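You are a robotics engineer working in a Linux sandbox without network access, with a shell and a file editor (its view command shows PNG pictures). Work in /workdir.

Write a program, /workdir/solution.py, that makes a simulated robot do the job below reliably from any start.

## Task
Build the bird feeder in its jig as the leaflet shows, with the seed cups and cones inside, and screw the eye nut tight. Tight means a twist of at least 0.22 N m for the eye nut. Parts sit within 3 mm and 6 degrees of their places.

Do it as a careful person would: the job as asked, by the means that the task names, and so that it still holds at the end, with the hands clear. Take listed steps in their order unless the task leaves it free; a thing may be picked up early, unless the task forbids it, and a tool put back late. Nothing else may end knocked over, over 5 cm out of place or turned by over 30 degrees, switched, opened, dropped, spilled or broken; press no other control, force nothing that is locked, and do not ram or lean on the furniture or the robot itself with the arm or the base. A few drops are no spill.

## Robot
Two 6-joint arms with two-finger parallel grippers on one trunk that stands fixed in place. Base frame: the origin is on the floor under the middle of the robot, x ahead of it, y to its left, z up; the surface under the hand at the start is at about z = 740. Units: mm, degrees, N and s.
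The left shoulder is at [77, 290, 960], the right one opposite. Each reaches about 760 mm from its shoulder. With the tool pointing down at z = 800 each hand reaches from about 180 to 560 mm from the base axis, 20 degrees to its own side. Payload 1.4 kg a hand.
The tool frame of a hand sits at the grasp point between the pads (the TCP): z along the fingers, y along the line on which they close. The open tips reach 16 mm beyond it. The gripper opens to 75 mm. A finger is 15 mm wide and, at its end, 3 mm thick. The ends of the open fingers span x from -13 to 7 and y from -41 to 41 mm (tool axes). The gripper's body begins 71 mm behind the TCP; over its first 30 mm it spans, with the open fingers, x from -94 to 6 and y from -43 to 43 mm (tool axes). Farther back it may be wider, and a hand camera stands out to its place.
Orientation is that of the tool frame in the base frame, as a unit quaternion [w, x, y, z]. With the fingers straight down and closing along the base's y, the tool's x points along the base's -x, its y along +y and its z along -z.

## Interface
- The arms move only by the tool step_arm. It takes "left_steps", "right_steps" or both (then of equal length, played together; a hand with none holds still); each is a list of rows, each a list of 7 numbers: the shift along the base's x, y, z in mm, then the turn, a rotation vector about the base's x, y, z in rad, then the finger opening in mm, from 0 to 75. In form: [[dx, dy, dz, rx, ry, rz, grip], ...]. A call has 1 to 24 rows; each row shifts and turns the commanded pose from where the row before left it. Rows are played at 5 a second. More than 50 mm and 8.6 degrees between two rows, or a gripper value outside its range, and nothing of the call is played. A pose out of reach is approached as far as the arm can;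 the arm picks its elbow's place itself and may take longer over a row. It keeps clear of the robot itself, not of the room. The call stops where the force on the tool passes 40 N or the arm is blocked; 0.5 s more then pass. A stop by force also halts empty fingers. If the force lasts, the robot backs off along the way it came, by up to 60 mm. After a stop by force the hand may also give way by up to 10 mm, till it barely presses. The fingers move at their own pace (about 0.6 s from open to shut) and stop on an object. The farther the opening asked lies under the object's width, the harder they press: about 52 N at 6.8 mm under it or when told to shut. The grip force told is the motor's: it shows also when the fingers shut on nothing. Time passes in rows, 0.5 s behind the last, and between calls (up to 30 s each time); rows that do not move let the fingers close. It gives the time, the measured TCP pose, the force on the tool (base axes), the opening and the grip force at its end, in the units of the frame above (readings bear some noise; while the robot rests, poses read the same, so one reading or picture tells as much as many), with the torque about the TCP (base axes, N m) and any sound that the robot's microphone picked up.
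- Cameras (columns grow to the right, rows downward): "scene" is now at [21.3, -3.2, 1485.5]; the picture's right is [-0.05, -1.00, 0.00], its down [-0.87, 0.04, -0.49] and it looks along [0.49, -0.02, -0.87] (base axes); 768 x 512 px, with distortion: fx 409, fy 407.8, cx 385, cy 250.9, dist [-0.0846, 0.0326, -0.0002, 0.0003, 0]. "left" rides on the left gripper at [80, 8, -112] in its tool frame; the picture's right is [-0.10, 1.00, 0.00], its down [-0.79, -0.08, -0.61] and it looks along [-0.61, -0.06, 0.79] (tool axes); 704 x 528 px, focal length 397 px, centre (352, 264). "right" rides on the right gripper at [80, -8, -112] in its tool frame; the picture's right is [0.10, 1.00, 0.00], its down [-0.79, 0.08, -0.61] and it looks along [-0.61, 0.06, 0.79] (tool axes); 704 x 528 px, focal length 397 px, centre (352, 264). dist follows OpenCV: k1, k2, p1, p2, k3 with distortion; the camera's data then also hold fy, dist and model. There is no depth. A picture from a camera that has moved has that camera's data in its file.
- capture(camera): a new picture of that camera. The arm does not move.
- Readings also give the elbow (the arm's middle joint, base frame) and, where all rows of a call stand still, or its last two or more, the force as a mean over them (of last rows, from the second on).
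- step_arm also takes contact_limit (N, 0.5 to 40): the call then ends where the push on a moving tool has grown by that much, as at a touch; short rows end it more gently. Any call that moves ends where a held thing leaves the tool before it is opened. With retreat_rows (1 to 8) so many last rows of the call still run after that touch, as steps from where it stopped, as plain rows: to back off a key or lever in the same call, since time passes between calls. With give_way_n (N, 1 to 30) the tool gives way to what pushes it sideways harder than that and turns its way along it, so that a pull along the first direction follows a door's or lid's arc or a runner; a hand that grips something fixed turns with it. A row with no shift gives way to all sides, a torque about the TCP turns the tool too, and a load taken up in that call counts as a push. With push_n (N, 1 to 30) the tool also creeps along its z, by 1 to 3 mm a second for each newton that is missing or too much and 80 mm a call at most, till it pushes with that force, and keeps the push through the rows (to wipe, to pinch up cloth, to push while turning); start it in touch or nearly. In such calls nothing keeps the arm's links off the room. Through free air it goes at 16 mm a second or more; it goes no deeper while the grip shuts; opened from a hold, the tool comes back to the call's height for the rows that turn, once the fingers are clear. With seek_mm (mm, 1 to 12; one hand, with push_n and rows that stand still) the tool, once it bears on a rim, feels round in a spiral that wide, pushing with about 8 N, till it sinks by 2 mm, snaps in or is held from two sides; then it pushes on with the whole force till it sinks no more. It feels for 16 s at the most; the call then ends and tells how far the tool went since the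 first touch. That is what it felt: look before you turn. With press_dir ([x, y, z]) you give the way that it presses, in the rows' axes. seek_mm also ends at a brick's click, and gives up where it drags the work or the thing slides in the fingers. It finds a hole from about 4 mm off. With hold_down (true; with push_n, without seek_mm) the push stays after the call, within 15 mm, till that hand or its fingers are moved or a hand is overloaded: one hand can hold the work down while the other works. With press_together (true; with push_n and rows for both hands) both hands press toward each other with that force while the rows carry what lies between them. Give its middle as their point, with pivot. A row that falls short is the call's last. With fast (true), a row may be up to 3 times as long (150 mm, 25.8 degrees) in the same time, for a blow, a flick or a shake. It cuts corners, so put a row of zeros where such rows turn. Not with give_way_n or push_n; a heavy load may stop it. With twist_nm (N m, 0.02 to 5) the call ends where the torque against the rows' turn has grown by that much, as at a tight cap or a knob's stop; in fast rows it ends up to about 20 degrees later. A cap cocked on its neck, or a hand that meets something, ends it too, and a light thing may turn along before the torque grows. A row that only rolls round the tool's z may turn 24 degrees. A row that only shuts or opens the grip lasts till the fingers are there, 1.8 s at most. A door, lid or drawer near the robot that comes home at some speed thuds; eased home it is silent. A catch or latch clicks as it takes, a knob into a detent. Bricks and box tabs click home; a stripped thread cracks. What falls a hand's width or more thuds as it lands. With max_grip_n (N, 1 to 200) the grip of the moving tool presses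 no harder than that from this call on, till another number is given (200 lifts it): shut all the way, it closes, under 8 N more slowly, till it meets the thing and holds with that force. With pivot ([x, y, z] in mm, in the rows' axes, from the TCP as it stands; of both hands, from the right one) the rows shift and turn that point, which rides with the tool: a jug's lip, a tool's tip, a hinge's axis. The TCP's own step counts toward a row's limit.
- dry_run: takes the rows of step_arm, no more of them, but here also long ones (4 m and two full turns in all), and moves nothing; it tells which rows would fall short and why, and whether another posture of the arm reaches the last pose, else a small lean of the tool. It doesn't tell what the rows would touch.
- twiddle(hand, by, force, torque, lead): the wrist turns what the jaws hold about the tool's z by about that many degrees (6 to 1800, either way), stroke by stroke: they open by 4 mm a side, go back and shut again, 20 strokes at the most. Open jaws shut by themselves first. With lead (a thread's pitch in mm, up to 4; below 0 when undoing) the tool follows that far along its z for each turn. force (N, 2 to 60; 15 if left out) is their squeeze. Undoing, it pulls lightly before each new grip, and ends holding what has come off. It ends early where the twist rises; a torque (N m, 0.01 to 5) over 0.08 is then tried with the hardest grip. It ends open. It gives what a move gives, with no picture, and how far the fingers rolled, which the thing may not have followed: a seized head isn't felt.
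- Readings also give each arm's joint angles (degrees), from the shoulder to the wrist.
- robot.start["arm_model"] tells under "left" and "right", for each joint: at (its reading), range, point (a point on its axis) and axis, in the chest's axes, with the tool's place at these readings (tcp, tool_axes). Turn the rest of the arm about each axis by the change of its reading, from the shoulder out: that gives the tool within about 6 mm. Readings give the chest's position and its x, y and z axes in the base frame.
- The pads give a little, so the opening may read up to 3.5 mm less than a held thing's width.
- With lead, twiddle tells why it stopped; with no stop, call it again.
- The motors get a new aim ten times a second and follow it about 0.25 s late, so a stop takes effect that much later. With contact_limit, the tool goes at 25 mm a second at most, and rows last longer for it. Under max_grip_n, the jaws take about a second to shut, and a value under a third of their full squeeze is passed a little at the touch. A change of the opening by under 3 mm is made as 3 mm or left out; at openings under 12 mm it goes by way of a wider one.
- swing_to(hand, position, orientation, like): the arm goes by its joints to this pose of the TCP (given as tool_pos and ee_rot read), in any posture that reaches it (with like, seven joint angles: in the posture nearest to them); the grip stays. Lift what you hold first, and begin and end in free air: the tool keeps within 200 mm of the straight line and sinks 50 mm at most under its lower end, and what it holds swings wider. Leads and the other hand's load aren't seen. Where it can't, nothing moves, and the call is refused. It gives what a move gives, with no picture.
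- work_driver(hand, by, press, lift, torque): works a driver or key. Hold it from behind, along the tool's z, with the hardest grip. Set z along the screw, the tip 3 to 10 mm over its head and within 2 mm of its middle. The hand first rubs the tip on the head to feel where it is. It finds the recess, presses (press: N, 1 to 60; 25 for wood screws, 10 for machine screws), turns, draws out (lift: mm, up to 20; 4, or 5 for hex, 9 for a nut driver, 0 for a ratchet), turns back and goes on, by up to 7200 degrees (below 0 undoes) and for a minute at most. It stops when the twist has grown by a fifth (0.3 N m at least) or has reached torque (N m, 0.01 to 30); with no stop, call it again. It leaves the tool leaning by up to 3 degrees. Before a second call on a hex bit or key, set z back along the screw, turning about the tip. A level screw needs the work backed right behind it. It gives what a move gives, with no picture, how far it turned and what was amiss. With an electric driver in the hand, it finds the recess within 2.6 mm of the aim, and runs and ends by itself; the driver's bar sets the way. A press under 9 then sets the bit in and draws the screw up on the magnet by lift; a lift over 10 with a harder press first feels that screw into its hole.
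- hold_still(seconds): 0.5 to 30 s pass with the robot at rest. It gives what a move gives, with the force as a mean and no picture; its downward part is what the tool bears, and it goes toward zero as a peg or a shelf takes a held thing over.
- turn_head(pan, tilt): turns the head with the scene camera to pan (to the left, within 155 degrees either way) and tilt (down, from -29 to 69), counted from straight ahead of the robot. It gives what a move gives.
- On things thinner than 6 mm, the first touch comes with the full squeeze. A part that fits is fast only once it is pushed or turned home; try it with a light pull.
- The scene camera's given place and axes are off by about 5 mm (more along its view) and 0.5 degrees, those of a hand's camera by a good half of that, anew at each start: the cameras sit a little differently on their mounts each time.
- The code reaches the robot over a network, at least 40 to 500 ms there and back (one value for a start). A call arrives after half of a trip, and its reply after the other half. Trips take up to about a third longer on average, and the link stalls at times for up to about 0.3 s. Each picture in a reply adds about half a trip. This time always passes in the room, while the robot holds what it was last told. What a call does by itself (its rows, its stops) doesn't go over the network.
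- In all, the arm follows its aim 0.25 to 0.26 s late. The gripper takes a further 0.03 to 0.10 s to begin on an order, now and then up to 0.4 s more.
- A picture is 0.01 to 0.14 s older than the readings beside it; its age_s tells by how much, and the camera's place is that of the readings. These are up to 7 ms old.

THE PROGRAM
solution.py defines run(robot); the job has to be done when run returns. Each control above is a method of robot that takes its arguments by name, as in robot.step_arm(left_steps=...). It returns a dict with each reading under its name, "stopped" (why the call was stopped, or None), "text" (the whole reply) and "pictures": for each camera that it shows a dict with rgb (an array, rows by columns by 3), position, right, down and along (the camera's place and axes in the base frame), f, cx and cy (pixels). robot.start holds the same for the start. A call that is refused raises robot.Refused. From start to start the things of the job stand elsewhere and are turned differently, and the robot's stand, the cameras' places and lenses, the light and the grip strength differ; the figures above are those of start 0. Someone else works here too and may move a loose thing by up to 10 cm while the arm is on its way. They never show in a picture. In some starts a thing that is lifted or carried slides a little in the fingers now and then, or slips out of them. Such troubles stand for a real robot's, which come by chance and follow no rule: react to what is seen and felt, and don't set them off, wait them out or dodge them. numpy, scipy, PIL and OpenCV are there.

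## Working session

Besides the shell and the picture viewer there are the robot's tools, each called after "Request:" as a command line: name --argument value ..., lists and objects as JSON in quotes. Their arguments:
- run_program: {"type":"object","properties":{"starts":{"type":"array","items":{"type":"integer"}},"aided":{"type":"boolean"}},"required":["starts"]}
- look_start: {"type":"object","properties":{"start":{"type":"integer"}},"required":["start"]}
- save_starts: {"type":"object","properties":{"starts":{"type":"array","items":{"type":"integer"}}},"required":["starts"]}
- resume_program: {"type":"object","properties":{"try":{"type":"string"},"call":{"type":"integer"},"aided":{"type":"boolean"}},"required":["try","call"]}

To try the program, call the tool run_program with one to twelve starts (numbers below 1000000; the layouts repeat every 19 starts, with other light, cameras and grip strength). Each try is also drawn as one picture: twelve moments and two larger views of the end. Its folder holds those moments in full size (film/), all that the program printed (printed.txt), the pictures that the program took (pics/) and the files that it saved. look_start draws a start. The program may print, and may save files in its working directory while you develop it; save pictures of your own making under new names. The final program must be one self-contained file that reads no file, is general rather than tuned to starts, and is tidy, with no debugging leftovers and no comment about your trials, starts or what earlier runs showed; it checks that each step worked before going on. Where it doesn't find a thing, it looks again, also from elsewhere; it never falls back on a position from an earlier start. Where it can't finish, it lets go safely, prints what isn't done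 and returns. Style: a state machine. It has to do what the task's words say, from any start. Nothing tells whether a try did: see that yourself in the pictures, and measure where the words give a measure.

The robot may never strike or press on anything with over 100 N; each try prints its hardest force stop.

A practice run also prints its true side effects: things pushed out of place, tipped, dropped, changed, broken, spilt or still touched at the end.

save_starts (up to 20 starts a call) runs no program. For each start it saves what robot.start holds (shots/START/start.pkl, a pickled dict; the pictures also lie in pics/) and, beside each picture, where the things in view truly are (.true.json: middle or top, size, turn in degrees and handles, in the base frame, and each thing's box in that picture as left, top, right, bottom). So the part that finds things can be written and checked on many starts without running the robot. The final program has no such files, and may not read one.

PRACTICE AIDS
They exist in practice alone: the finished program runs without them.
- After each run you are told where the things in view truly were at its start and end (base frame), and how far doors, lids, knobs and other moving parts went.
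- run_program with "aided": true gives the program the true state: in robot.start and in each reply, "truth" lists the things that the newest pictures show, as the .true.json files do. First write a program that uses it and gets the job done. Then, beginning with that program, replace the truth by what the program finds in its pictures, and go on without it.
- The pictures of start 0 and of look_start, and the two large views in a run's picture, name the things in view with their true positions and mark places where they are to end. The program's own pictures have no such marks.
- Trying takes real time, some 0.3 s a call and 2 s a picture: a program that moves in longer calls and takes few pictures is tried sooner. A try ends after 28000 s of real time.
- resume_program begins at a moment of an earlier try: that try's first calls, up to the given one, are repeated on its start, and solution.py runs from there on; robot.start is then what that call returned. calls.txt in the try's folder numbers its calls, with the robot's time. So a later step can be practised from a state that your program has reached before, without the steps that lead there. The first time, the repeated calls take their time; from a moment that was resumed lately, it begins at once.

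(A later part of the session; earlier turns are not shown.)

Request:
run_program --starts '[118,120,121,122,123,124,126,127,128,129,134,135]'

```text
start 118: the program ran to its end; ended at 447 s after 201 calls; force stops 0; side effects: none; picture: runs/026_start118/film.png
truly, at the start (base frame, mm): feeder gable middle [535.0, -275.0, 811.0], turned 0.0 degrees; feeder gable middle [535.0, -325.0, 811.0], turned 0.0 degrees; side rail middle [535.0, -380.0, 771.0], turned 0.0 degrees; side rail middle [535.0, -430.0, 771.0], turned 0.0 degrees; ridge beam middle [535.0, -483.0, 770.0], turned 0.0 degrees; roof slat middle [535.0, 17.0, 759.0], turned 0.0 degrees; roof slat middle [535.0, 77.0, 759.0], turned 0.0 degrees; roof slat middle [535.0, 137.0, 759.0], turned 0.0 degrees; roof slat middle [535.0, 197.0, 759.0], turned 0.0 degrees; ridge board middle [595.0, 278.0, 758.0], turned 12.0 degrees; perch middle [367.0, 17.0, 761.0], turned -90.0 degrees; perch middle [367.0, 59.0, 761.0], turned -90.0 degrees; perch middle [367.0, 101.0, 761.0], turned -90.0 degrees; perch middle [367.0, 143.0, 761.0], turned -90.0 degrees; seed cup middle [321.0, 359.0, 760.0], turned -157.0 degrees; seeded cone middle [320.0, -228.0, 775.0], turned -35.0 degrees
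truly, at the end (base frame, mm): feeder gable middle [535.0, -275.0, 811.0], turned 0.0 degrees; feeder gable middle [535.0, -325.0, 811.0], turned 0.0 degrees; side rail middle [535.0, -380.0, 771.0], turned 0.0 degrees; side rail middle [535.0, -430.0, 771.0], turned 0.0 degrees; ridge beam middle [535.0, -483.0, 770.0], turned 0.0 degrees; roof slat middle [535.0, 17.0, 759.0], turned 0.0 degrees; roof slat middle [535.0, 77.0, 759.0], turned 0.0 degrees; roof slat middle [535.0, 137.0, 759.0], turned 0.0 degrees; roof slat middle [535.0, 197.0, 759.0], turned 0.0 degrees; ridge board middle [595.0, 278.0, 758.0], turned 11.0 degrees; perch middle [368.0, 17.0, 761.0], turned -90.0 degrees; perch middle [368.0, 59.0, 761.0], turned -90.0 degrees; perch middle [368.0, 101.0, 761.0], turned -90.0 degrees; perch middle [368.0, 143.0, 761.0], turned -90.0 degrees; seed cup middle [464.0, -126.0, 782.0], turned -121.0 degrees; seeded cone middle [495.0, -81.0, 805.0], turned 132.0 degrees
 l#143 d1.6/0.1 | [-0.1 -0.1 -0.4  0.6  0.3 -0.1] s0.45
      look r#145 d0.9/0.1 l#146 d0.6/0.1 | [-1.   0.5 -0.4  0.6  0.3  0.1] s0.47
   hover [  0.4  -1.  -21. ] tilt [-0.   0.2  0.2] F [-3.4 -1.   1.1]
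   down  [  1.2  -1.4 -16.6] tilt [ 0.3 -0.3 -0.1] F [-4.2  0.5 12.6]
      look r#150 d1.8/0.2 l#151 d0.6/0.1 | [-1.8  1.5  0.   0.5 -0.1 -0. ] s0.49
   hover [  0.1   1.2 -19.4] tilt [-0.4  0.  -0.1] F [-1.1  0.8  4.1]
   rub   [ -0.6   2.7 -11.5] tilt [-0.8 -0.5 -0.4] F [1.9 1.9 5.9]
   down  [ -0.2   2.8 -11.4] tilt [-0.8 -0.2 -0.1] F [1.4 2.4 6.5]
      look r#156 d1.9/0.2 l#157 d0.7/0.1 | [-1.3  1.5 -0.5  0.6  0.  -0. ] s0.49
   seen  [  1.    4.2 -11. ] tilt [-1.4 -0.2 -0.1] F [1.4 2.4 6.5]
   push 0 [-2.7 -0.6 -1. ] tilt [-0.2 -0.8  0.1] F [1.7 1.8 7.8]
   home  [-1.6 -0.4 -0. ] tilt [-0.2 -0.7  0.2] F [-2.4 -1.   8. ]
      look r#163 d0.5/0.1 l#164 d0.6/0.1 | [-2.9  0.6 -0.5  0.3  0.9  0. ] s0.50
   END   [ 0.2 -0.4  0.3] tilt [-0.4 -0.2 -0. ] F [-0.6 -0.4 -1.1]
Put in: cone.
   == take eye nut [-142 -310  -16] for 19 call 165 cost 6.9 right g [ 0.   9.4 12.8] z [ 0.1 -0.7 -0.7] [ 0.   0.9 -0.5] stop 0 sl 14  1s
      look r#167 d1.7/0.5 | [-0.3 -0.5 -0.   0.  -0.1 -2.6] s0.67
      look r#171 d1.2/0.3 | [-0.1 -0.4 -0.1 -0.2 -0.2 -0.3] s0.69
      look r#173 d0.6/0.2 | [-0.1 -0.3  0.  -0.3 -0.3  0.2] s0.61
   shut [ 0.4 -0.6  0.1  0.1 -0.1  0. ] 19.8 21 [ 0.6 -0.7 -0.3]
      look r#180 d0.8/0.2 | [-0.8 -0.2 -0.2 -0.2  0.7  0.2] s0.68
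   -- fit eye nut [-141 -311   15] for 19 call 180 cost 2.9 right g [ 1.  10.6 12.1] z [ 0.1 -0.7 -0.7] [ 0.1  0.9 -0.5] stop 0 sl 8  0s
      look r#182 d1.5/0.2 l#183 d0.6/0.0 | [ 0.2 -0.   1.8  0.6 -0.2  0.2] s0.70
      look r#185 d0.5/0.1 l#186 d0.5/0.0 | [-0.2  0.2  0.3 -0.2 -0.   0.2] s0.70
   hover [-0.2 -0.2 -5.6] tilt [ 0.3 -0.2 -0. ] F [-0.6  0.7  0.5]
   down  [0.6 0.3 0.4] tilt [-0.1  0.3  0.2] F [-0.6 -0.1  1.6]
      look r#189 d1.3/0.3 l#190 d0.3/0.1 | [ 0.5 -0.7  0.3 -0.1  0.1  0.2] s0.69
   seen  [ 0.1 -0.5  0.1] tilt [-0.   0.4 -0. ] F [-0.6 -0.1  1.6]
   home  [0.5 0.  1.8] tilt [0.3 0.7 0.3] F [0.3 0.  4.1]
      look r#195 d1.4/0.1 l#196 d0.2/0.1 | [ 0.3 -0.7  0.8  0.2 -0.7  0.5] s0.75
   END   [-0.2 -0.3  0.2] tilt [-0.1 -0.1 -0. ] F [-1.4  0.5  0.1]
Put in: eye nut.
   -- <lambda> eye nut [  0   0 142] for 19 call 197 cost 2.9 right g [ 1.  10.6 12.1] z [ 0.1 -0.7 -0.7] [ 0.1  0.9 -0.5] stop 0 sl 8  0s
Not done: tighten the eye nut.
wall 759 {'step_arm': 604, 'capture': 107} cpu 36 MB 227

start 120: the program ran to its end; ended at 541 s after 246 calls; force stops 0; side effects: none; picture: runs/026_start120/film.png
truly, at the start (base frame, mm): feeder gable middle [485.0, -75.0, 811.0], turned 0.0 degrees; feeder gable middle [485.0, -125.0, 811.0], turned 0.0 degrees; side rail middle [485.0, -180.0, 771.0], turned 0.0 degrees; side rail middle [485.0, -230.0, 771.0], turned 0.0 degrees; ridge beam middle [485.0, -283.0, 770.0], turned 0.0 degrees; roof slat middle [485.0, 217.0, 759.0], turned 0.0 degrees; roof slat middle [485.0, 277.0, 759.0], turned 0.0 degrees; roof slat middle [485.0, 337.0, 759.0], turned 0.0 degrees; roof slat middle [485.0, 397.0, 759.0], turned 0.0 degrees; ridge board middle [455.0, 530.0, 756.0],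 turned 62.0 degrees; perch middle [318.0, 217.0, 761.0], turned -90.0 degrees; perch middle [318.0, 259.0, 761.0], turned -90.0 degrees; perch middle [317.0, 301.0, 761.0], turned -90.0 degrees; perch middle [317.0, 343.0, 761.0], turned -90.0 degrees; seed cup middle [589.0, 531.0, 760.0], turned 165.0 degrees; seeded cone middle [339.0, -115.0, 775.0], turned -117.0 degrees
truly, at the end (base frame, mm): feeder gable middle [485.0, -75.0, 811.0], turned 0.0 degrees; feeder gable middle [485.0, -125.0, 811.0], turned 0.0 degrees; side rail middle [485.0, -180.0, 771.0], turned 0.0 degrees; side rail middle [485.0, -230.0, 771.0], turned 0.0 degrees; ridge beam middle [485.0, -283.0, 770.0], turned 0.0 degrees; roof slat middle [485.0, 217.0, 759.0], turned 0.0 degrees; roof slat middle [485.0, 277.0, 759.0], turned 0.0 degrees; roof slat middle [485.0, 337.0, 759.0], turned 0.0 degrees; roof slat middle [485.0, 397.0, 759.0], turned 0.0 degrees; ridge board middle [455.0, 530.0, 756.0], turned 62.0 degrees; perch middle [317.0, 217.0, 761.0], turned -90.0 degrees; perch middle [317.0, 259.0, 761.0], turned -90.0 degrees; perch middle [317.0, 301.0, 761.0], turned -90.0 degrees; perch middle [317.0, 343.0, 761.0], turned -90.0 degrees; seed cup middle [413.0, 74.0, 782.0], turned -78.0 degrees; seeded cone middle [444.0, 29.0, 805.0], turned -178.0 degrees
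d0.9/0.1 r#189 d0.5/0.1 | [ 1.3  2.4  0.   2.4 -4.   0.1] s0.52
   hover [ -1.1  -0.9 -20.3] tilt [ 0.  -0.4  0. ] F [ 1.5 -1.   0.5]
   rub   [ -0.2  -1.7 -15.8] tilt [ 0.3 -0.3  0.3] F [1.  1.  9.3]
   down  [  0.4  -2.2 -16. ] tilt [0.4 0.2 0.2] F [2.6 0.4 9. ]
      look l#195 d1.8/0.3 r#196 d0.5/0.2 | [ 1.1  1.9 -0.4  0.4  0.2  0.3] s0.48
   hover [ -0.4  -0.6 -17.3] tilt [-0.  -0.1 -0. ] F [-1.4 -0.2 -0.2]
   rub   [ -0.9   0.8 -12.5] tilt [-0.7 -0.3  0. ] F [-0.8  0.8 -1.2]
   down  [ -1.4   1.1 -11.5] tilt [-0.7 -0.2  0.1] F [ 0.4 -0.2  0. ]
      look l#201 d1.1/0.0 r#202 d0.6/0.1 | [-0.3  1.3  0.   0.2  0.1  0.1] s0.50
   seen  [ -1.1   2.3 -11.6] tilt [-0.9 -0.1  0. ] F [ 0.4 -0.2  0. ]
   push 0 [-1.1  1.2 -0.2] tilt [-0.7 -0.1  0.2] F [ 0.7 -0.5  1.2]
   home  [-1.1  1.5  0.6] tilt [-0.7 -0.   0.1] F [-0.8 -0.2  2. ]
      look l#208 d1.6/0.2 r#209 d0.6/0.1 | [-0.8 -1.5 -0.3 -0.2  0.  -0. ] s0.55
   END   [-0.  -0.2  0.2] tilt [-0.4  0.   0. ] F [ 1.1  0.2 -1.8]
Put in: cone.
   == take eye nut [  63 -435  -25] for 19 call 210 cost 11.4 right g [ 0.   9.4 12.8] z [ 0.7 -0.2 -0.7] [ 0.8 -0.2 -0.5] stop 0 sl 3  0s
      look r#212 d0.8/0.3 | [-1.3 -0.1  0.1  0.1  0.1  0.7] s0.60
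      look r#215 d1.8/0.4 | [ 1.6 -0.5 -0.2 -0.1  0.2 -0. ] s0.61
      look r#217 d1.2/0.2 | [0.2 0.3 0.1 0.  0.4 0.7] s0.63
   shut [-0.2 -0.9 -0.4 -0.   0.3  0. ] 19.8 21 [ 1.3 -0.2 -0.1]
      look r#221 d0.9/0.3 | [-0.6 -0.6 -0.1  0.  -0.1 -1.1] s0.70
   -- fit eye nut [  64 -435    6] for 19 call 221 cost 3.1 right g [ 0.9  9.2 11.3] z [ 0.7 -0.2 -0.7] [ 0.8 -0.3 -0.5] stop 0 sl 8  0s
      look r#226 d3.2/0.6 l#227 d1.4/0.2 | [-1.5  3.6 -0.8  0.3 -0.1  1.1] s0.65
      look r#229 d0.7/0.1 l#230 d0.6/0.1 | [-0.4  0.2 -0.5 -0.1 -0.   0. ] s0.66
   hover [ 0.4 -0.5 -4.2] tilt [ 0.  -0.1  0.1] F [-0.1  1.  -1.5]
   down  [-0.   0.4 -0.2] tilt [ 0.5  0.3 -0.2] F [-0.6 -1.5 -0.5]
      look r#233 d0.8/0.2 l#234 d0.3/0.1 | [-0.2 -0.9 -0.7 -0.2 -0.3  0.3] s0.67
   seen  [ 0.1 -0.5  0.5] tilt [ 0.7 -0.  -0.6] F [-0.6 -1.5 -0.5]
   home  [0.9 1.4 1. ] tilt [ 0.5  0.9 -0.5] F [ 1.1 -3.2  2. ]
      look r#239 d1.0/0.1 l#240 d0.5/0.1 | [ 1.1 -1.5 -1.4  0.6 -1.1  1. ] s0.73
   END   [-0.  -0.4  0.8] tilt [ 0.  -0.2 -0. ] F [0.5 1.9 0.4]
Put in: eye nut.
   -- <lambda> eye nut [  0   0 142] for 19 call 241 cost 3.1 right g [ 0.9  9.2 11.3] z [ 0.7 -0.2 -0.7] [ 0.8 -0.3 -0.5] stop 0 sl 9  0s
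Not done: tighten the eye nut.
wall 925 {'step_arm': 720, 'capture': 115} cpu 70 MB 246

start 121: the program ran to its end; ended at 315 s after 147 calls; force stops 0; side effects: none; picture: runs/026_start121/film.png
truly, at the start (base frame, mm): feeder gable middle [435.0, -175.0, 811.0], turned 0.0 degrees; feeder gable middle [435.0, -225.0, 811.0], turned 0.0 degrees; side rail middle [435.0, -280.0, 771.0], turned 0.0 degrees; side rail middle [435.0, -330.0, 771.0], turned 0.0 degrees; ridge beam middle [415.0, -430.0, 760.0], turned -28.0 degrees; roof slat middle [435.0, 117.0, 759.0], turned 0.0 degrees; roof slat middle [435.0, 177.0, 759.0], turned 0.0 degrees; roof slat middle [435.0, 237.0, 759.0], turned 0.0 degrees; roof slat middle [435.0, 297.0, 759.0], turned 0.0 degrees; ridge board middle [332.0, 449.0, 748.0], turned -178.0 degrees; perch middle [267.0, 117.0, 761.0], turned -90.0 degrees; perch middle [267.0, 159.0, 761.0], turned -90.0 degrees; perch middle [267.0, 201.0, 761.0], turned -90.0 degrees; perch middle [267.0, 243.0, 761.0], turned -90.0 degrees; seed cup middle [189.0, 348.0, 760.0], turned 17.0 degrees; seeded cone middle [207.0, -416.0, 775.0], turned 2.0 degrees
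truly, at the end (base frame, mm): feeder gable middle [435.0, -175.0, 811.0], turned 0.0 degrees; feeder gable middle [435.0, -225.0, 811.0], turned 0.0 degrees; side rail middle [435.0, -280.0, 771.0], turned 0.0 degrees; side rail middle [435.0, -330.0, 771.0], turned 0.0 degrees; ridge beam middle [415.0, -430.0, 760.0], turned -28.0 degrees; roof slat middle [435.0, 117.0, 759.0], turned 0.0 degrees; roof slat middle [435.0, 177.0, 759.0], turned 0.0 degrees; roof slat middle [435.0, 237.0, 759.0], turned 0.0 degrees; roof slat middle [435.0, 297.0, 759.0], turned 0.0 degrees; ridge board middle [332.0, 449.0, 748.0], turned -178.0 degrees; perch middle [268.0, 117.0, 761.0], turned -90.0 degrees; perch middle [268.0, 159.0, 761.0], turned -90.0 degrees; perch middle [268.0, 201.0, 761.0], turned -90.0 degrees; perch middle [268.0, 243.0, 761.0], turned -90.0 degrees; seed cup middle [189.0, 348.0, 760.0], turned 17.0 degrees; seeded cone middle [207.0, -416.0, 775.0], turned 2.0 degrees
 -1.6  0.9 -0.1] s0.77
   shut [-0.   0.   0.3  0.1 -0.1 -0.1] 29.2 30 [ 0.1 -0.3  0. ]
      look l#57 d1.5/0.1 | [ 1.6  0.9  0.3 -0.2 -0.3 -0. ] s0.75
   -- fit seed cup [-59 398   1] for 4 call 57 cost 1.9 left g [-1.4  1.3 38.2] z [ 0.  -0.1 -1. ] [-0.  -0.1 -1. ] stop 0 sl 21  0s
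      look l#61 d0.9/0.2 r#62 d1.8/0.2 | [ 0.4 -1.4  2.6  1.7 -1.8 -0. ] s0.83
      look l#64 d0.8/0.1 r#65 d0.4/0.1 | [ 0.6 -0.7  0.5  0.2 -0.3  0. ] s0.85
   hover [  1.5   1.7 -17.3] tilt [-0.4  0.1 -0.2] F [ 1.  -0.9 -0.6]
   down  [-0.1  0.4 -9.1] tilt [-0.6  0.1  0.1] F [ 2.  -0.4  0. ]
      look l#68 d0.8/0.2 r#69 d0.2/0.2 | [-0.   0.3 -0.5 -0.1  0.4 -0. ] s0.87
   seen  [-0.1  0.7 -8.6] tilt [-0.5  0.4  0. ] F [ 2.  -0.4  0. ]
   push 0 [-0.1 -0.2 -0.2] tilt [-0.   0.1 -0. ] F [-0.1  0.   1.2]
   home  [-0.3  1.2  0.9] tilt [-0.3 -0.3 -0.1] F [ 1.8 -1.2  4.5]
      look l#75 d1.4/0.2 r#76 d0.2/0.1 | [ 0.5 -0.2 -0.2  0.6  0.4  0. ] s0.85
   END   [-0.5  0.2 -0.1] tilt [-0.6  0.2 -0. ] F [-0.1  1.  -1.3]
Put in: seed cup.
Trouble: no seed cup is in sight.
      look l#84 d0.7/0.1
      look l#86 d0.8/0.3
      look r#88 d0.5/0.3
      look r#90 d0.7/0.2
      look l#92 d0.4/0.1
      look r#94 d1.1/0.3
      look l#96 d1.1/0.2
      look l#98 d0.7/0.3
      look r#100 d0.7/0.2
      look r#102 d1.1/0.3
      look l#104 d1.4/0.2
      look r#106 d1.0/0.0
      look r#108 d0.7/0.1
      look l#110 d0.9/0.3
   survey [('board', 4.4, -64, 474, -36, 1), (' beam', 3.6, 20, -405, -17, 3), ('pacer', 3.4, -115, -257, -24, 2), ('cone', 3.1, -121, -82, -30, 1), ('e nut', 2.6, -115, -355, -30, 0), ('cone', 2.3, -189, -391, -30, 2)] missing ['seed cup'] 12s
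Trouble: no seed cup is in sight.
      look l#117 d0.7/0.2
      look l#119 d0.4/0.3
      look r#121 d0.9/0.2
      look r#123 d0.1/0.1
      look l#125 d0.5/0.2
      look r#127 d0.6/0.4
      look l#129 d0.7/0.2
      look l#131 d1.0/0.2
      look r#133 d0.7/0.2
      look r#135 d0.8/0.2
      look l#137 d0.5/0.2
      look r#139 d0.5/0.2
      look l#141 d0.5/0.1
      look r#143 d1.4/0.3
   survey [('board', 4.4, -64, 474, -36, 1), (' beam', 3.6, 20, -405, -17, 3), ('pacer', 3.4, -115, -257, -24, 2), ('cone', 3.1, -121, -82, -30, 1), ('e nut', 2.6, -115, -355, -30, 0), ('cone', 2.3, -189, -391, -30, 2)] missing ['seed cup'] 11s
Trouble: no seed cup is in sight.
Not done: put in the seed cup; put in the cone; put in the cone; put in the eye nut; tighten the eye nut.
wall 450 {'step_arm': 281, 'capture': 86} cpu 55 MB 377

start 122: the program ran to its end; ended at 445 s after 213 calls; force stops 0; side effects: none; picture: runs/026_start122/film.png
truly, at the start (base frame, mm): feeder gable middle [535.0, -275.0, 811.0], turned 0.0 degrees; feeder gable middle [535.0, -325.0, 811.0], turned 0.0 degrees; side rail middle [535.0, -380.0, 771.0], turned 0.0 degrees; side rail middle [535.0, -430.0, 771.0], turned 0.0 degrees; ridge beam middle [575.0, -511.0, 760.0], turned -162.0 degrees; roof slat middle [535.0, 17.0, 759.0], turned 0.0 degrees; roof slat middle [535.0, 77.0, 759.0], turned 0.0 degrees; roof slat middle [535.0, 137.0, 759.0], turned 0.0 degrees; roof slat middle [535.0, 197.0, 759.0], turned 0.0 degrees; ridge board middle [438.0, 269.0, 761.0], turned 169.0 degrees; perch middle [367.0, 17.0, 761.0], turned -90.0 degrees; perch middle [367.0, 59.0, 761.0], turned -90.0 degrees; perch middle [367.0, 101.0, 761.0], turned -90.0 degrees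; perch middle [367.0, 143.0, 761.0], turned -90.0 degrees; seed cup middle [483.0, 370.0, 760.0], turned 28.0 degrees; seeded cone middle [378.0, -47.0, 775.0], turned 173.0 degrees
truly, at the end (base frame, mm): feeder gable middle [535.0, -275.0, 811.0], turned 0.0 degrees; feeder gable middle [535.0, -325.0, 811.0], turned 0.0 degrees; side rail middle [535.0, -380.0, 771.0], turned 0.0 degrees; side rail middle [535.0, -430.0, 771.0], turned 0.0 degrees; ridge beam middle [575.0, -511.0, 760.0], turned -162.0 degrees; roof slat middle [535.0, 17.0, 759.0], turned 0.0 degrees; roof slat middle [535.0, 77.0, 759.0], turned 0.0 degrees; roof slat middle [535.0, 137.0, 759.0], turned 0.0 degrees; roof slat middle [535.0, 197.0, 759.0], turned 0.0 degrees; ridge board middle [438.0, 269.0, 761.0], turned 170.0 degrees; perch middle [368.0, 17.0, 761.0], turned -90.0 degrees; perch middle [368.0, 59.0, 761.0], turned -90.0 degrees; perch middle [368.0, 101.0, 761.0], turned -90.0 degrees; perch middle [368.0, 143.0, 761.0], turned -90.0 degrees; seed cup middle [527.0, -125.0, 782.0], turned 150.0 degrees; seeded cone middle [495.0, -170.0, 805.0], turned 77.0 degrees
shut [ 0.2 -0.   0.1 -0.6  0.2  0.2] 34.3 37 [-0.2  0.8  0.1]
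      look r#159 d1.2/0.1 | [ 0.3  2.9 -3.   3.8  1.  -0.1] s0.53
   -- fit cone [-155  -84   -3] for 7 call 159 cost 0.9 right g [ 0.8  0.2 29.8] z [ 0.  -0.2 -1. ] [ 0.2 -0.2 -1. ] stop 0 sl 14  0s
      look r#162 d4.0/0.3 l#163 d2.2/0.2 | [-1.4  4.4  0.6 -0.7 -0.6  0.4] s0.46
      look r#165 d1.0/0.2 l#166 d0.9/0.1 | [-0.3  1.3  0.1 -0.1 -0.1  0. ] s0.51
   hover [  2.1  -1.5 -16.8] tilt [ 0.1  0.5 -0.1] F [ 2.3  1.5 -0.9]
   down  [  1.2   0.7 -11.2] tilt [-0.2  0.3  0.1] F [-3.2 -1.6 -0.8]
      look r#169 d1.4/0.2 l#170 d0.6/0.0 | [-0.6  1.1 -0.3 -0.4  0.1  0. ] s0.54
   seen  [  1.8   1.8 -10.9] tilt [0.2 0.5 0.1] F [-3.2 -1.6 -0.8]
   push 0 [1.3 0.9 1.4] tilt [-0.2  0.2  0.1] F [ 0.7 -0.1 -0.3]
   home  [2.4 2.1 1.6] tilt [-0.5  0.5  0. ] F [ 0.  -0.7  0. ]
      look r#176 d0.9/0.1 l#177 d0.5/0.0 | [ 2.9 -2.1  1.7 -0.7 -0.  -0. ] s0.64
   END   [-0.3 -0.   0. ] tilt [0.2 0.4 0. ] F [ 0.4 -0.5 -0.4]
Put in: cone.
   == take eye nut [-148 -240  -17] for 19 call 178 cost 9.6 right g [ 0.  11.   6.7] z [-0.2  0.1 -1. ] [ 1.  -0.3 -0. ] stop 0 sl 8  0s
      look r#180 d1.1/0.3 | [ 0.8  1.7 -0.  -0.1 -0.2  1.5] s0.53
      look r#183 d0.8/0.2 | [-0.8 -2.2 -0.   0.   0.1  0.9] s0.69
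      look r#185 d0.8/0.2 | [ 0.3 -0.2 -0.  -0.   0.   0.3] s0.71
   shut [ 0.8 -0.4  0.5 -0.1  0.1  0.1] 19.9 21 [-0.5  0.3  0.7]
      look r#190 d0.7/0.0 | [ 0.4 -1.5 -1.1 -1.2  0.3 -0. ] s0.70
   -- fit eye nut [-145 -242   13] for 19 call 190 cost 5.0 right g [-1.2 11.9  6.3] z [-0.2  0.1 -1. ] [ 1.  -0.2 -0. ] stop 0 sl 9  0s
      look r#194 d1.0/0.2 l#195 d1.3/0.2 | [-1.1 -0.1  0.7  0.2 -0.   0.5] s0.71
      look r#197 d1.0/0.0 l#198 d0.5/0.0 | [ 0.1 -1.2 -0.  -0.  -0.1  0.1] s0.71
   hover [-0.7 -0.7 -6.2] tilt [ 0.4  0.2 -0.1] F [-0.5 -0.8 -1.9]
   down  [-0.2 -0.3  1. ] tilt [0.  0.2 0.1] F [-0.4 -1.8  2.8]
      look r#201 d0.9/0.2 l#202 d0.9/0.1 | [-0.4  0.4  0.9  0.3  0.   0.1] s0.72
   seen  [0.2 0.2 0.1] tilt [-0.3  0.2  0.1] F [-0.4 -1.8  2.8]
   home  [-0.2  0.4  1.2] tilt [-0.1  0.1 -0. ] F [-1.2 -0.7  4.2]
      look r#207 d0.8/0.1 l#208 d0.5/0.1 | [-0.1 -0.6 -0.1 -0.1  0.3  0.2] s0.74
   END   [ 0.1 -0.1  0.2] tilt [-0.2  0.2  0. ] F [ 1.7  0.7 -0.8]
Put in: eye nut.
   -- <lambda> eye nut [  0   0 142] for 19 call 209 cost 5.0 right g [-1.2 11.9  6.3] z [-0.2  0.1 -1. ] [ 1.  -0.2 -0. ] stop 0 sl 9  0s
Not done: tighten the eye nut.
wall 752 {'step_arm': 562, 'capture': 96} cpu 55 MB 234

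start 123: the program ran to its end; ended at 420 s after 203 calls; force stops 0; side effects: none; picture: runs/026_start123/film.png
truly, at the start (base frame, mm): feeder gable middle [485.0, -175.0, 811.0], turned 0.0 degrees; feeder gable middle [485.0, -225.0, 811.0], turned 0.0 degrees; side rail middle [485.0, -280.0, 771.0], turned 0.0 degrees; side rail middle [485.0, -330.0, 771.0], turned 0.0 degrees; ridge beam middle [457.0, -431.0, 755.0], turned -114.0 degrees; roof slat middle [485.0, 117.0, 759.0], turned 0.0 degrees; roof slat middle [485.0, 177.0, 759.0], turned 0.0 degrees; roof slat middle [485.0, 237.0, 759.0], turned 0.0 degrees; roof slat middle [485.0, 297.0, 759.0], turned 0.0 degrees; ridge board middle [469.0, 421.0, 756.0], turned -144.0 degrees; perch middle [317.0, 117.0, 761.0], turned -90.0 degrees; perch middle [317.0, 159.0, 761.0], turned -90.0 degrees; perch middle [317.0, 201.0, 761.0], turned -90.0 degrees; perch middle [317.0, 243.0, 761.0], turned -90.0 degrees; seed cup middle [313.0, 76.0, 768.0], turned -147.0 degrees; seeded cone middle [343.0, -492.0, 767.0], turned -10.0 degrees
truly, at the end (base frame, mm): feeder gable middle [485.0, -175.0, 811.0], turned 0.0 degrees; feeder gable middle [485.0, -225.0, 811.0], turned 0.0 degrees; side rail middle [485.0, -280.0, 771.0], turned 0.0 degrees; side rail middle [485.0, -330.0, 771.0], turned 0.0 degrees; ridge beam middle [457.0, -431.0, 755.0], turned -114.0 degrees; roof slat middle [485.0, 117.0, 759.0], turned 0.0 degrees; roof slat middle [485.0, 177.0, 759.0], turned 0.0 degrees; roof slat middle [485.0, 237.0, 759.0], turned 0.0 degrees; roof slat middle [485.0, 297.0, 759.0], turned 0.0 degrees; ridge board middle [469.0, 421.0, 756.0], turned -144.0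 degrees; perch middle [318.0, 117.0, 761.0], turned -90.0 degrees; perch middle [318.0, 159.0, 761.0], turned -90.0 degrees; perch middle [318.0, 201.0, 761.0], turned -90.0 degrees; perch middle [318.0, 243.0, 761.0], turned -90.0 degrees; seed cup middle [477.0, -25.0, 782.0], turned -166.0 degrees; seeded cone middle [445.0, 20.0, 805.0], turned 105.0 degrees
1.6] tilt [-0.2  0.1  0. ] F [1.4 3.3 3.1]
   home  [ 1.1 -0.7  1.8] tilt [-0.2  0.3 -0.1] F [2.5 3.4 5.3]
      look r#145 d2.1/0.1 l#146 d0.4/0.1 | [ 1.1  1.3  2.5 -0.8  0.1 -0. ] s0.55
   END   [-0.1  0.3 -0.1] tilt [0.3 0.1 0. ] F [ 2.4  2.5 -0.1]
Put in: cone.
   == take eye nut [-124 -335  -16] for 19 call 147 cost 9.3 right g [ 0.  10.8  9.2] z [ 0.3 -0.3 -0.9] [ 0.9 -0.5 -0.2] stop 0 sl 3  0s
      look r#149 d0.7/0.4 | [ 1.  -0.3 -0.1  0.1  0.1  2.1] s0.71
      look r#152 d1.0/0.2 | [ 0.4 -0.4 -0.3 -0.1 -0.  -0.2] s0.74
      look r#154 d0.1/0.2 | [-0.  -0.1 -0.2 -0.1  0.1 -0.2] s0.72
   shut [ 0.5 -0.6 -0.7  0.1  0.2  0.1] 19.9 21 [ 1.9 -0.5  0.9]
      look r#159 d0.6/0.1 | [ 0.1  1.1 -0.1  0.3  0.3 -0.1] s0.72
   -- set_down eye nut [-122 -335   24] for 19 call 159 cost 13.3 right g [-0.7 11.   8.3] z [ 0.3 -0.3 -0.9] [-0.1  0.4 -0.9] stop 0 sl 30 RELAY 4s
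      look r#162 d2.6/0.4 | [ 0.4 -2.9  0.3 -0.6  0.  -0.6] s0.70
      look r#164 d1.4/0.4 | [ 0.4 -1.4 -0.  -0.1  0.   0.4] s0.71
      look r#170 d1.3/0.2 | [-1.8 -1.3 -0.1  0.  -0.3  0.4] s0.61
   == take eye nut [-173  -58  -16] for 19 call 171 cost 6.9 right g [-0.  -9.4 12.8] z [-0.4  0.6 -0.7] [-0.2  0.8 -0.5] stop 0 sl 12  0s
      look r#174 d2.1/0.3 | [-0.5  1.4  0.   0.5 -0.3 -0.8] s0.69
      look r#176 d0.5/0.3 | [ 0.2  0.3  0.2  0.5 -0.9  0.3] s0.63
   shut [-0.2  0.1  0.7 -0.2 -0.1  0.1] 19.9 21 [-0.5  0.7 -0.3]
      look r#180 d0.7/0.2 | [ 0.4 -1.8  0.9  0.  -0.5  0. ] s0.71
   -- fit eye nut [-173  -58   15] for 19 call 180 cost 2.7 right g [ 0.1  9.1 12.2] z [-0.3  0.6 -0.7] [-0.2  0.8 -0.5] stop 0 sl 12  0s
      look r#184 d2.1/0.3 l#185 d1.1/0.5 | [0.1 0.8 1.8 0.2 0.1 0.4] s0.72
      look r#187 d1.2/0.1 l#188 d0.7/0.1 | [ 0.3  0.5  0.7 -0.2  0.1  0.2] s0.73
   hover [-0.5 -0.5 -5.2] tilt [0.3 0.  0.4] F [-1.7 -0.5  0. ]
   down  [ 0.4 -0.9  0.9] tilt [ 0.4 -0.  -0.3] F [-3.8  1.3 -1.5]
      look r#191 d1.1/0.0 l#192 d0.5/0.1 | [0.4 0.6 0.8 0.4 0.2 0. ] s0.71
   seen  [-0.  -0.3  0.1] tilt [-0.   0.1 -0.3] F [-3.8  1.3 -1.5]
   home  [ 0.4 -1.1  1.6] tilt [ 0.2  0.  -0.4] F [0.9 0.7 4. ]
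      look r#197 d1.2/0.1 l#198 d0.4/0.1 | [0.4 0.6 0.6 0.4 0.1 0.5] s0.76
   END   [-0.1 -0.1  0.2] tilt [-0.3  0.1  0. ] F [-3.5  0.2  0.5]
Put in: eye nut.
   -- <lambda> eye nut [  0   0 142] for 19 call 199 cost 2.7 right g [ 0.1  9.1 12.2] z [-0.3  0.6 -0.7] [-0.2  0.8 -0.5] stop 0 sl 12  0s
Not done: tighten the eye nut.
wall 697 {'step_arm': 537, 'capture': 103} cpu 40 MB 227

start 124: the program ran to its end; ended at 492 s after 208 calls; force stops 0; side effects: none; picture: runs/026_start124/film.png
truly, at the start (base frame, mm): feeder gable middle [435.0, -125.0, 811.0], turned 0.0 degrees; feeder gable middle [435.0, -175.0, 811.0], turned 0.0 degrees; side rail middle [435.0, -230.0, 771.0], turned 0.0 degrees; side rail middle [435.0, -280.0, 771.0], turned 0.0 degrees; ridge beam middle [435.0, -333.0, 770.0], turned 0.0 degrees; roof slat middle [435.0, 167.0, 759.0], turned 0.0 degrees; roof slat middle [435.0, 227.0, 759.0], turned 0.0 degrees; roof slat middle [435.0, 287.0, 759.0], turned 0.0 degrees; roof slat middle [435.0, 347.0, 759.0], turned 0.0 degrees; ridge board middle [435.0, 407.0, 764.0], turned 0.0 degrees; perch middle [267.0, 167.0, 761.0], turned -90.0 degrees; perch middle [267.0, 209.0, 761.0], turned -90.0 degrees; perch middle [267.0, 251.0, 761.0], turned -90.0 degrees; perch middle [267.0, 293.0, 761.0], turned -90.0 degrees; seed cup middle [366.0, 522.0, 760.0], turned -141.0 degrees; seeded cone middle [262.0, -195.0, 775.0], turned 139.0 degrees
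truly, at the end (base frame, mm): feeder gable middle [435.0, -125.0, 811.0], turned 0.0 degrees; feeder gable middle [435.0, -175.0, 811.0], turned 0.0 degrees; side rail middle [435.0, -230.0, 771.0], turned 0.0 degrees; side rail middle [435.0, -280.0, 771.0], turned 0.0 degrees; ridge beam middle [435.0, -333.0, 770.0], turned 0.0 degrees; roof slat middle [435.0, 167.0, 759.0], turned 0.0 degrees; roof slat middle [435.0, 227.0, 759.0], turned 0.0 degrees; roof slat middle [435.0, 287.0, 759.0], turned 0.0 degrees; roof slat middle [435.0, 347.0, 759.0], turned 0.0 degrees; ridge board middle [435.0, 407.0, 764.0], turned 0.0 degrees; perch middle [268.0, 167.0, 761.0], turned -90.0 degrees; perch middle [268.0, 209.0, 761.0], turned -90.0 degrees; perch middle [268.0, 251.0, 761.0], turned -90.0 degrees; perch middle [268.0, 293.0, 761.0], turned -90.0 degrees; seed cup middle [428.0, 25.0, 782.0], turned 167.0 degrees; seeded cone middle [396.0, 70.0, 805.0], turned -43.0 degrees
0. ] F [-1.3 -2.7  0.4]
   home  [0.9 0.2 0.5] tilt [-0.1  0.2 -0. ] F [0.5 0.3 3.3]
      look r#149 d2.4/0.2 l#150 d0.3/0.1 | [ 0.6  0.1 -0.5 -0.6 -0.3 -0. ] s0.56
   END   [ 0.1  0.3 -0. ] tilt [ 0.5 -0.2  0. ] F [ 0.6  0.8 -1. ]
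Put in: cone.
   == take eye nut [-156 -469  -22] for 19 call 151 cost 15.9 right g [ -0.  -10.4   3.5] z [-0.1  0.1 -1. ] [-0.  -0.1 -1. ] stop 0 sl 46 RELAY 4s
      look r#154 d0.4/0.2 | [ 0.8 -2.6 -0.1 -0.1 -0.2 -2.3] s0.62
      look r#157 d1.6/0.2 | [ 0.5 -0.3 -0.  -0.1 -0.1  4.2] s0.60
      look r#159 d1.4/0.1 | [-0.2  0.1  0.   0.1  0.  -0.3] s0.53
   shut [ 0.3 -0.2  1.1 -0.2  0.   0.2] 20.1 21 [-0.1  0.2 -0.6]
      look r#163 d1.0/0.1 | [ 0.3 -0.1  0.7 -0.5  0.1  0.4] s0.56
   -- set_down eye nut [-153 -472    8] for 19 call 163 cost 12.8 right g [-0.8 14.2  4.3] z [-0.1  0.1 -1. ] [-0.   0.2 -1. ] stop 0 sl 29 RELAY 3s
      look r#165 d0.8/0.4 | [ 0.2 -0.2 -1.8 -4.4 -0.6 -0.3] s0.41
      look r#167 d1.0/0.3 | [ 0.2  0.8 -0.   0.1  0.   0. ] s0.38
      look r#173 d0.9/0.2 | [-1.1  4.   0.  -0.2 -0.   1.6] s0.62
   == take eye nut [-116 -392  -16] for 19 call 174 cost 7.3 right g [ 0.  10.9  8.6] z [ 0.  -0.4 -0.9] [ 1.   0.3 -0.2] stop 0 sl 24  0s
      look r#178 d1.1/0.2 | [ 0.1  0.6 -0.  -0.  -0.2  0.3] s0.67
      look r#180 d1.1/0.2 | [ 0.1  0.1  0.  -0.  -0.3  0. ] s0.60
   shut [-0.2 -0.5 -0.1 -0.1  0.2 -0.2] 20.1 21 [-1.2 -0.3  1.3]
      look r#184 d1.7/0.3 | [ 1.9  3.6 -1.1  0.1 -0.1  0.2] s0.58
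   -- fit eye nut [-112 -389   15] for 19 call 184 cost 3.6 right g [ 0.1 10.9  4.4] z [ 0.  -0.4 -0.9] [ 1.   0.3 -0.2] stop 0 sl 22  0s
      look r#188 d1.8/0.3 l#189 d1.8/0.4 | [ 1.6 -0.8 -0.1 -0.6 -0.7 -1.1] s0.74
      look r#191 d1.3/0.1 l#192 d0.5/0.1 | [ 0.7  0.2 -0.6 -0.  -0.1 -0.3] s0.70
   hover [ 0.4 -0.5 -3.1] tilt [ 0.8  0.5 -0.3] F [ 0.7  2.3 -0.7]
   down  [-0.4 -0.5 -0.4] tilt [0.3 0.  0.2] F [-2.9 -3.5  1.9]
      look r#195 d1.0/0.2 l#196 d0.5/0.1 | [-0.1  0.6 -0.5 -0.   0.6  0.1] s0.68
   seen  [-0.3  0.1  0.1] tilt [0.3 0.6 0.1] F [-2.9 -3.5  1.9]
   home  [ 0.3 -0.8  0.7] tilt [ 0.3  0.1 -0.1] F [2.  1.8 3.6]
      look r#201 d1.1/0.3 l#202 d0.5/0.1 | [-0.1  0.6 -0.6  0.2  0.4 -0.9] s0.69
   END   [-0.   0.1  0.2] tilt [0.  0.3 0. ] F [0.7 0.2 1.9]
Put in: eye nut.
   -- <lambda> eye nut [  0   0 142] for 19 call 203 cost 3.6 right g [ 0.1 10.9  4.4] z [ 0.  -0.4 -0.9] [ 1.   0.3 -0.2] stop 0 sl 22  0s
Not done: tighten the eye nut.
wall 786 {'step_arm': 590, 'capture': 126} cpu 46 MB 228

start 126: the program ran to its end; ended at 766 s after 321 calls; force stops 0; side effects: none; picture: runs/026_start126/film.png
truly, at the start (base frame, mm): feeder gable middle [485.0, -275.0, 811.0], turned 0.0 degrees; feeder gable middle [485.0, -325.0, 811.0], turned 0.0 degrees; side rail middle [485.0, -380.0, 771.0], turned 0.0 degrees; side rail middle [485.0, -430.0, 771.0], turned 0.0 degrees; ridge beam middle [485.0, -483.0, 770.0], turned 0.0 degrees; roof slat middle [485.0, 17.0, 759.0], turned 0.0 degrees; roof slat middle [485.0, 77.0, 759.0], turned 0.0 degrees; roof slat middle [485.0, 137.0, 759.0], turned 0.0 degrees; roof slat middle [485.0, 197.0, 759.0], turned 0.0 degrees; ridge board middle [405.0, 333.0, 753.0], turned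 -118.0 degrees; perch middle [318.0, 17.0, 761.0], turned -90.0 degrees; perch middle [318.0, 59.0, 761.0], turned -90.0 degrees; perch middle [318.0, 101.0, 761.0], turned -90.0 degrees; perch middle [318.0, 143.0, 761.0], turned -90.0 degrees; seed cup middle [304.0, 346.0, 760.0], turned -27.0 degrees; seeded cone middle [232.0, -83.0, 767.0], turned -71.0 degrees
truly, at the end (base frame, mm): feeder gable middle [485.0, -275.0, 811.0], turned 0.0 degrees; feeder gable middle [485.0, -325.0, 811.0], turned 0.0 degrees; side rail middle [485.0, -380.0, 771.0], turned 0.0 degrees; side rail middle [485.0, -430.0, 771.0], turned 0.0 degrees; ridge beam middle [485.0, -483.0, 770.0], turned 0.0 degrees; roof slat middle [485.0, 17.0, 759.0], turned 0.0 degrees; roof slat middle [485.0, 77.0, 759.0], turned 0.0 degrees; roof slat middle [485.0, 137.0, 759.0], turned 0.0 degrees; roof slat middle [485.0, 197.0, 759.0], turned 0.0 degrees; ridge board middle [405.0, 333.0, 753.0], turned -118.0 degrees; perch middle [318.0, 17.0, 761.0], turned -90.0 degrees; perch middle [318.0, 59.0, 761.0], turned -90.0 degrees; perch middle [318.0, 101.0, 761.0], turned -90.0 degrees; perch middle [318.0, 143.0, 761.0], turned -90.0 degrees; seed cup middle [477.0, -124.0, 782.0], turned 158.0 degrees; seeded cone middle [445.0, -79.0, 805.0], turned 67.0 degrees
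 | [ 1.   0.9  0.5  0.3 -0.5 -0. ] s0.52
   -- fit cone [-213   41   -6] for 7 call 271 cost 1.9 right g [-0.3 -0.5 26.7] z [-0.2  0.1 -1. ] [ 0.1 -0.2 -1. ] stop 0 sl 29  0s
      look r#274 d2.7/0.1 | [-2.3  5.7 -0.3  2.2  2.4  0. ] s0.50
      look r#276 d1.4/0.2 | [-0.2  0.3 -1.5  0.2 -0.4 -0.1] s0.48
   hover [  1.    1.3 -18.1] tilt [-0.   0.2 -0.1] F [ 1.5  0.9 -0.1]
   down  [ 1.8  1.7 -9.1] tilt [-0.2  0.5 -0.1] F [-0.2  0.  -0.8]
      look r#279 d1.6/0.1 | [ 0.1  1.6 -1.1  0.4 -0.  -0. ] s0.49
   seen  [ 1.6  3.3 -8. ] tilt [-0.6  0.5 -0.1] F [-0.2  0.  -0.8]
   push 0 [1.5 1.  1.1] tilt [-0.2  0.5  0. ] F [-0.4  0.8 -1.1]
   home  [2.  1.3 2.2] tilt [-0.2  0.6 -0. ] F [-0.2 -1.3  2.4]
      look r#285 d1.0/0.2 | [ 2.3 -1.2  1.8  0.2 -0.5  0. ] s0.64
   END   [-0.3 -0.1  0.1] tilt [-0.2  0.2 -0. ] F [ 0.1  0.  -1.1]
Put in: cone.
   == take eye nut [ -11 -435  -26] for 19 call 286 cost 8.0 right g [ 0.   9.4 12.8] z [ 0.3 -0.5 -0.8] [ 0.6 -0.6 -0.5] stop 0 sl 15  1s
      look r#288 d0.8/0.2 | [ 3.9  2.6 -0.4 -1.2 -1.3  8.1] s0.57
   == take eye nut [  -7 -433  -27] for 19 call 288 cost 8.4 right g [ 0.   9.4 12.8] z [ 0.4 -0.4 -0.8] [ 0.6 -0.6 -0.5] stop 0 sl 15  1s
      look r#291 d1.2/0.1 | [-3.5 -2.5 -0.7  9.7  1.7 -3.7] s0.68
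      look r#293 d1.0/0.3 | [-0.3  0.3  0.2  0.1  0.1 -0.1] s0.69
   shut [ 1.3 -0.6  0.7  0.1 -0.1 -0.1] 19.9 21 [-0.5 -0.5  1.4]
      look r#297 d0.9/0.3 | [-1.5 -0.  -0.1 -0.   0.2 -0.6] s0.76
   -- fit eye nut [ -11 -435    2] for 19 call 297 cost 2.6 right g [ 0.1 11.1 11.8] z [ 0.3 -0.3 -0.9] [ 0.6 -0.6 -0.5] stop 0 sl 14  0s
      look r#301 d2.0/0.1 l#302 d8.3/0.2 | [ 1.3  1.6  0.4  0.1 -0.3 -0.1] s0.69
      look r#304 d1.5/0.1 l#305 d1.0/0.1 | [ 0.9  1.2  0.5 -0.   0.1 -0. ] s0.71
   hover [ 0.6  0.  -5.6] tilt [-0.4  0.1  0.1] F [0.9 0.6 0.2]
   down  [ 1.2 -0.9  0.7] tilt [-0.   0.2  0.2] F [-0.9 -1.9  1.7]
      look r#308 d1.8/0.0 l#309 d1.2/0.1 | [ 0.7  1.5  1.1 -0.5 -0.3  0.1] s0.70
   seen  [ 0.5  0.7 -0.3] tilt [ 0.4 -0.2  0. ] F [-0.9 -1.9  1.7]
   home  [ 1.4 -1.   1.3] tilt [ 0.3 -0.2  0.2] F [-0.5  1.1  5.5]
      look r#314 d2.0/0.3 l#315 d0.8/0.1 | [ 0.9  1.5  0.4  0.1 -0.3 -0.5] s0.71
   END   [ 0.3  0.5 -0.1] tilt [ 0.4 -0.4 -0. ] F [-0.6 -2.3  0.8]
Put in: eye nut.
   -- <lambda> eye nut [  0   0 142] for 19 call 316 cost 2.6 right g [ 0.1 11.1 11.8] z [ 0.3 -0.3 -0.9] [ 0.6 -0.6 -0.5] stop 0 sl 14  0s
Not done: tighten the eye nut.
wall 1114 {'step_arm': 906, 'capture': 131} cpu 60 MB 243

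start 127: the program ran to its end; ended at 363 s after 180 calls; force stops 0; side effects: none; picture: runs/026_start127/film.png
truly, at the start (base frame, mm): feeder gable middle [535.0, -125.0, 811.0], turned 0.0 degrees; feeder gable middle [535.0, -175.0, 811.0], turned 0.0 degrees; side rail middle [535.0, -230.0, 771.0], turned 0.0 degrees; side rail middle [535.0, -280.0, 771.0], turned 0.0 degrees; ridge beam middle [554.0, -356.0, 766.0], turned 155.0 degrees; roof slat middle [535.0, 167.0, 759.0], turned 0.0 degrees; roof slat middle [535.0, 227.0, 759.0], turned 0.0 degrees; roof slat middle [535.0, 287.0, 759.0], turned 0.0 degrees; roof slat middle [535.0, 347.0, 759.0], turned 0.0 degrees; ridge board middle [535.0, 407.0, 764.0], turned 0.0 degrees; perch middle [367.0, 167.0, 761.0], turned -90.0 degrees; perch middle [367.0, 209.0, 761.0], turned -90.0 degrees; perch middle [367.0, 251.0, 761.0], turned -90.0 degrees; perch middle [367.0, 293.0, 761.0], turned -90.0 degrees; seed cup middle [365.0, 501.0, 760.0], turned -35.0 degrees; seeded cone middle [348.0, -108.0, 775.0], turned 118.0 degrees
truly, at the end (base frame, mm): feeder gable middle [535.0, -125.0, 811.0], turned 0.0 degrees; feeder gable middle [535.0, -175.0, 811.0], turned 0.0 degrees; side rail middle [535.0, -230.0, 771.0], turned 0.0 degrees; side rail middle [535.0, -280.0, 771.0], turned 0.0 degrees; ridge beam middle [554.0, -356.0, 766.0], turned 155.0 degrees; roof slat middle [535.0, 167.0, 759.0], turned 0.0 degrees; roof slat middle [535.0, 227.0, 759.0], turned 0.0 degrees; roof slat middle [535.0, 287.0, 759.0], turned 0.0 degrees; roof slat middle [535.0, 347.0, 759.0], turned 0.0 degrees; ridge board middle [535.0, 407.0, 764.0], turned 0.0 degrees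; perch middle [368.0, 167.0, 761.0], turned -90.0 degrees; perch middle [368.0, 209.0, 761.0], turned -90.0 degrees; perch middle [368.0, 251.0, 761.0], turned -90.0 degrees; perch middle [368.0, 293.0, 761.0], turned -90.0 degrees; seed cup middle [464.0, 24.0, 782.0], turned 70.0 degrees; seeded cone middle [495.0, -20.0, 805.0], turned 127.0 degrees
.1 -1.8 -0.9 -0.3  0. ] s0.71
   END   [ 0.1  0.1 -0. ] tilt [ 0.3 -0.1 -0. ] F [-0.3 -0.3 -0.9]
Put in: cone.
   == take cone [-185  -64  -32] for 7 call 110 cost 3.4 left g [ 0.8  0.  26.1] z [ 0.2  0.3 -0.9] [-0.1 -0.3 -0.9] stop 0 sl 21  1s
      look l#112 d0.8/0.4 | [-0.1 -1.4  0.2 -0.7  0.   0.3] s0.69
      look l#115 d0.5/0.6 | [ 0.1 -0.2  0.1 -0.6  0.1  0.2] s0.73
      look l#118 d0.9/0.4 | [-0.9 -0.4  0.1 -0.1  0.4  0. ] s0.51
   shut [-0.1 -1.3  0.3  0.2 -0.1 -0. ] 34.6 37 [-0.9  2.9  0.4]
      look l#123 d1.4/0.2 | [ 1.   1.2  0.5  1.2 -3.2 -0.2] s0.58
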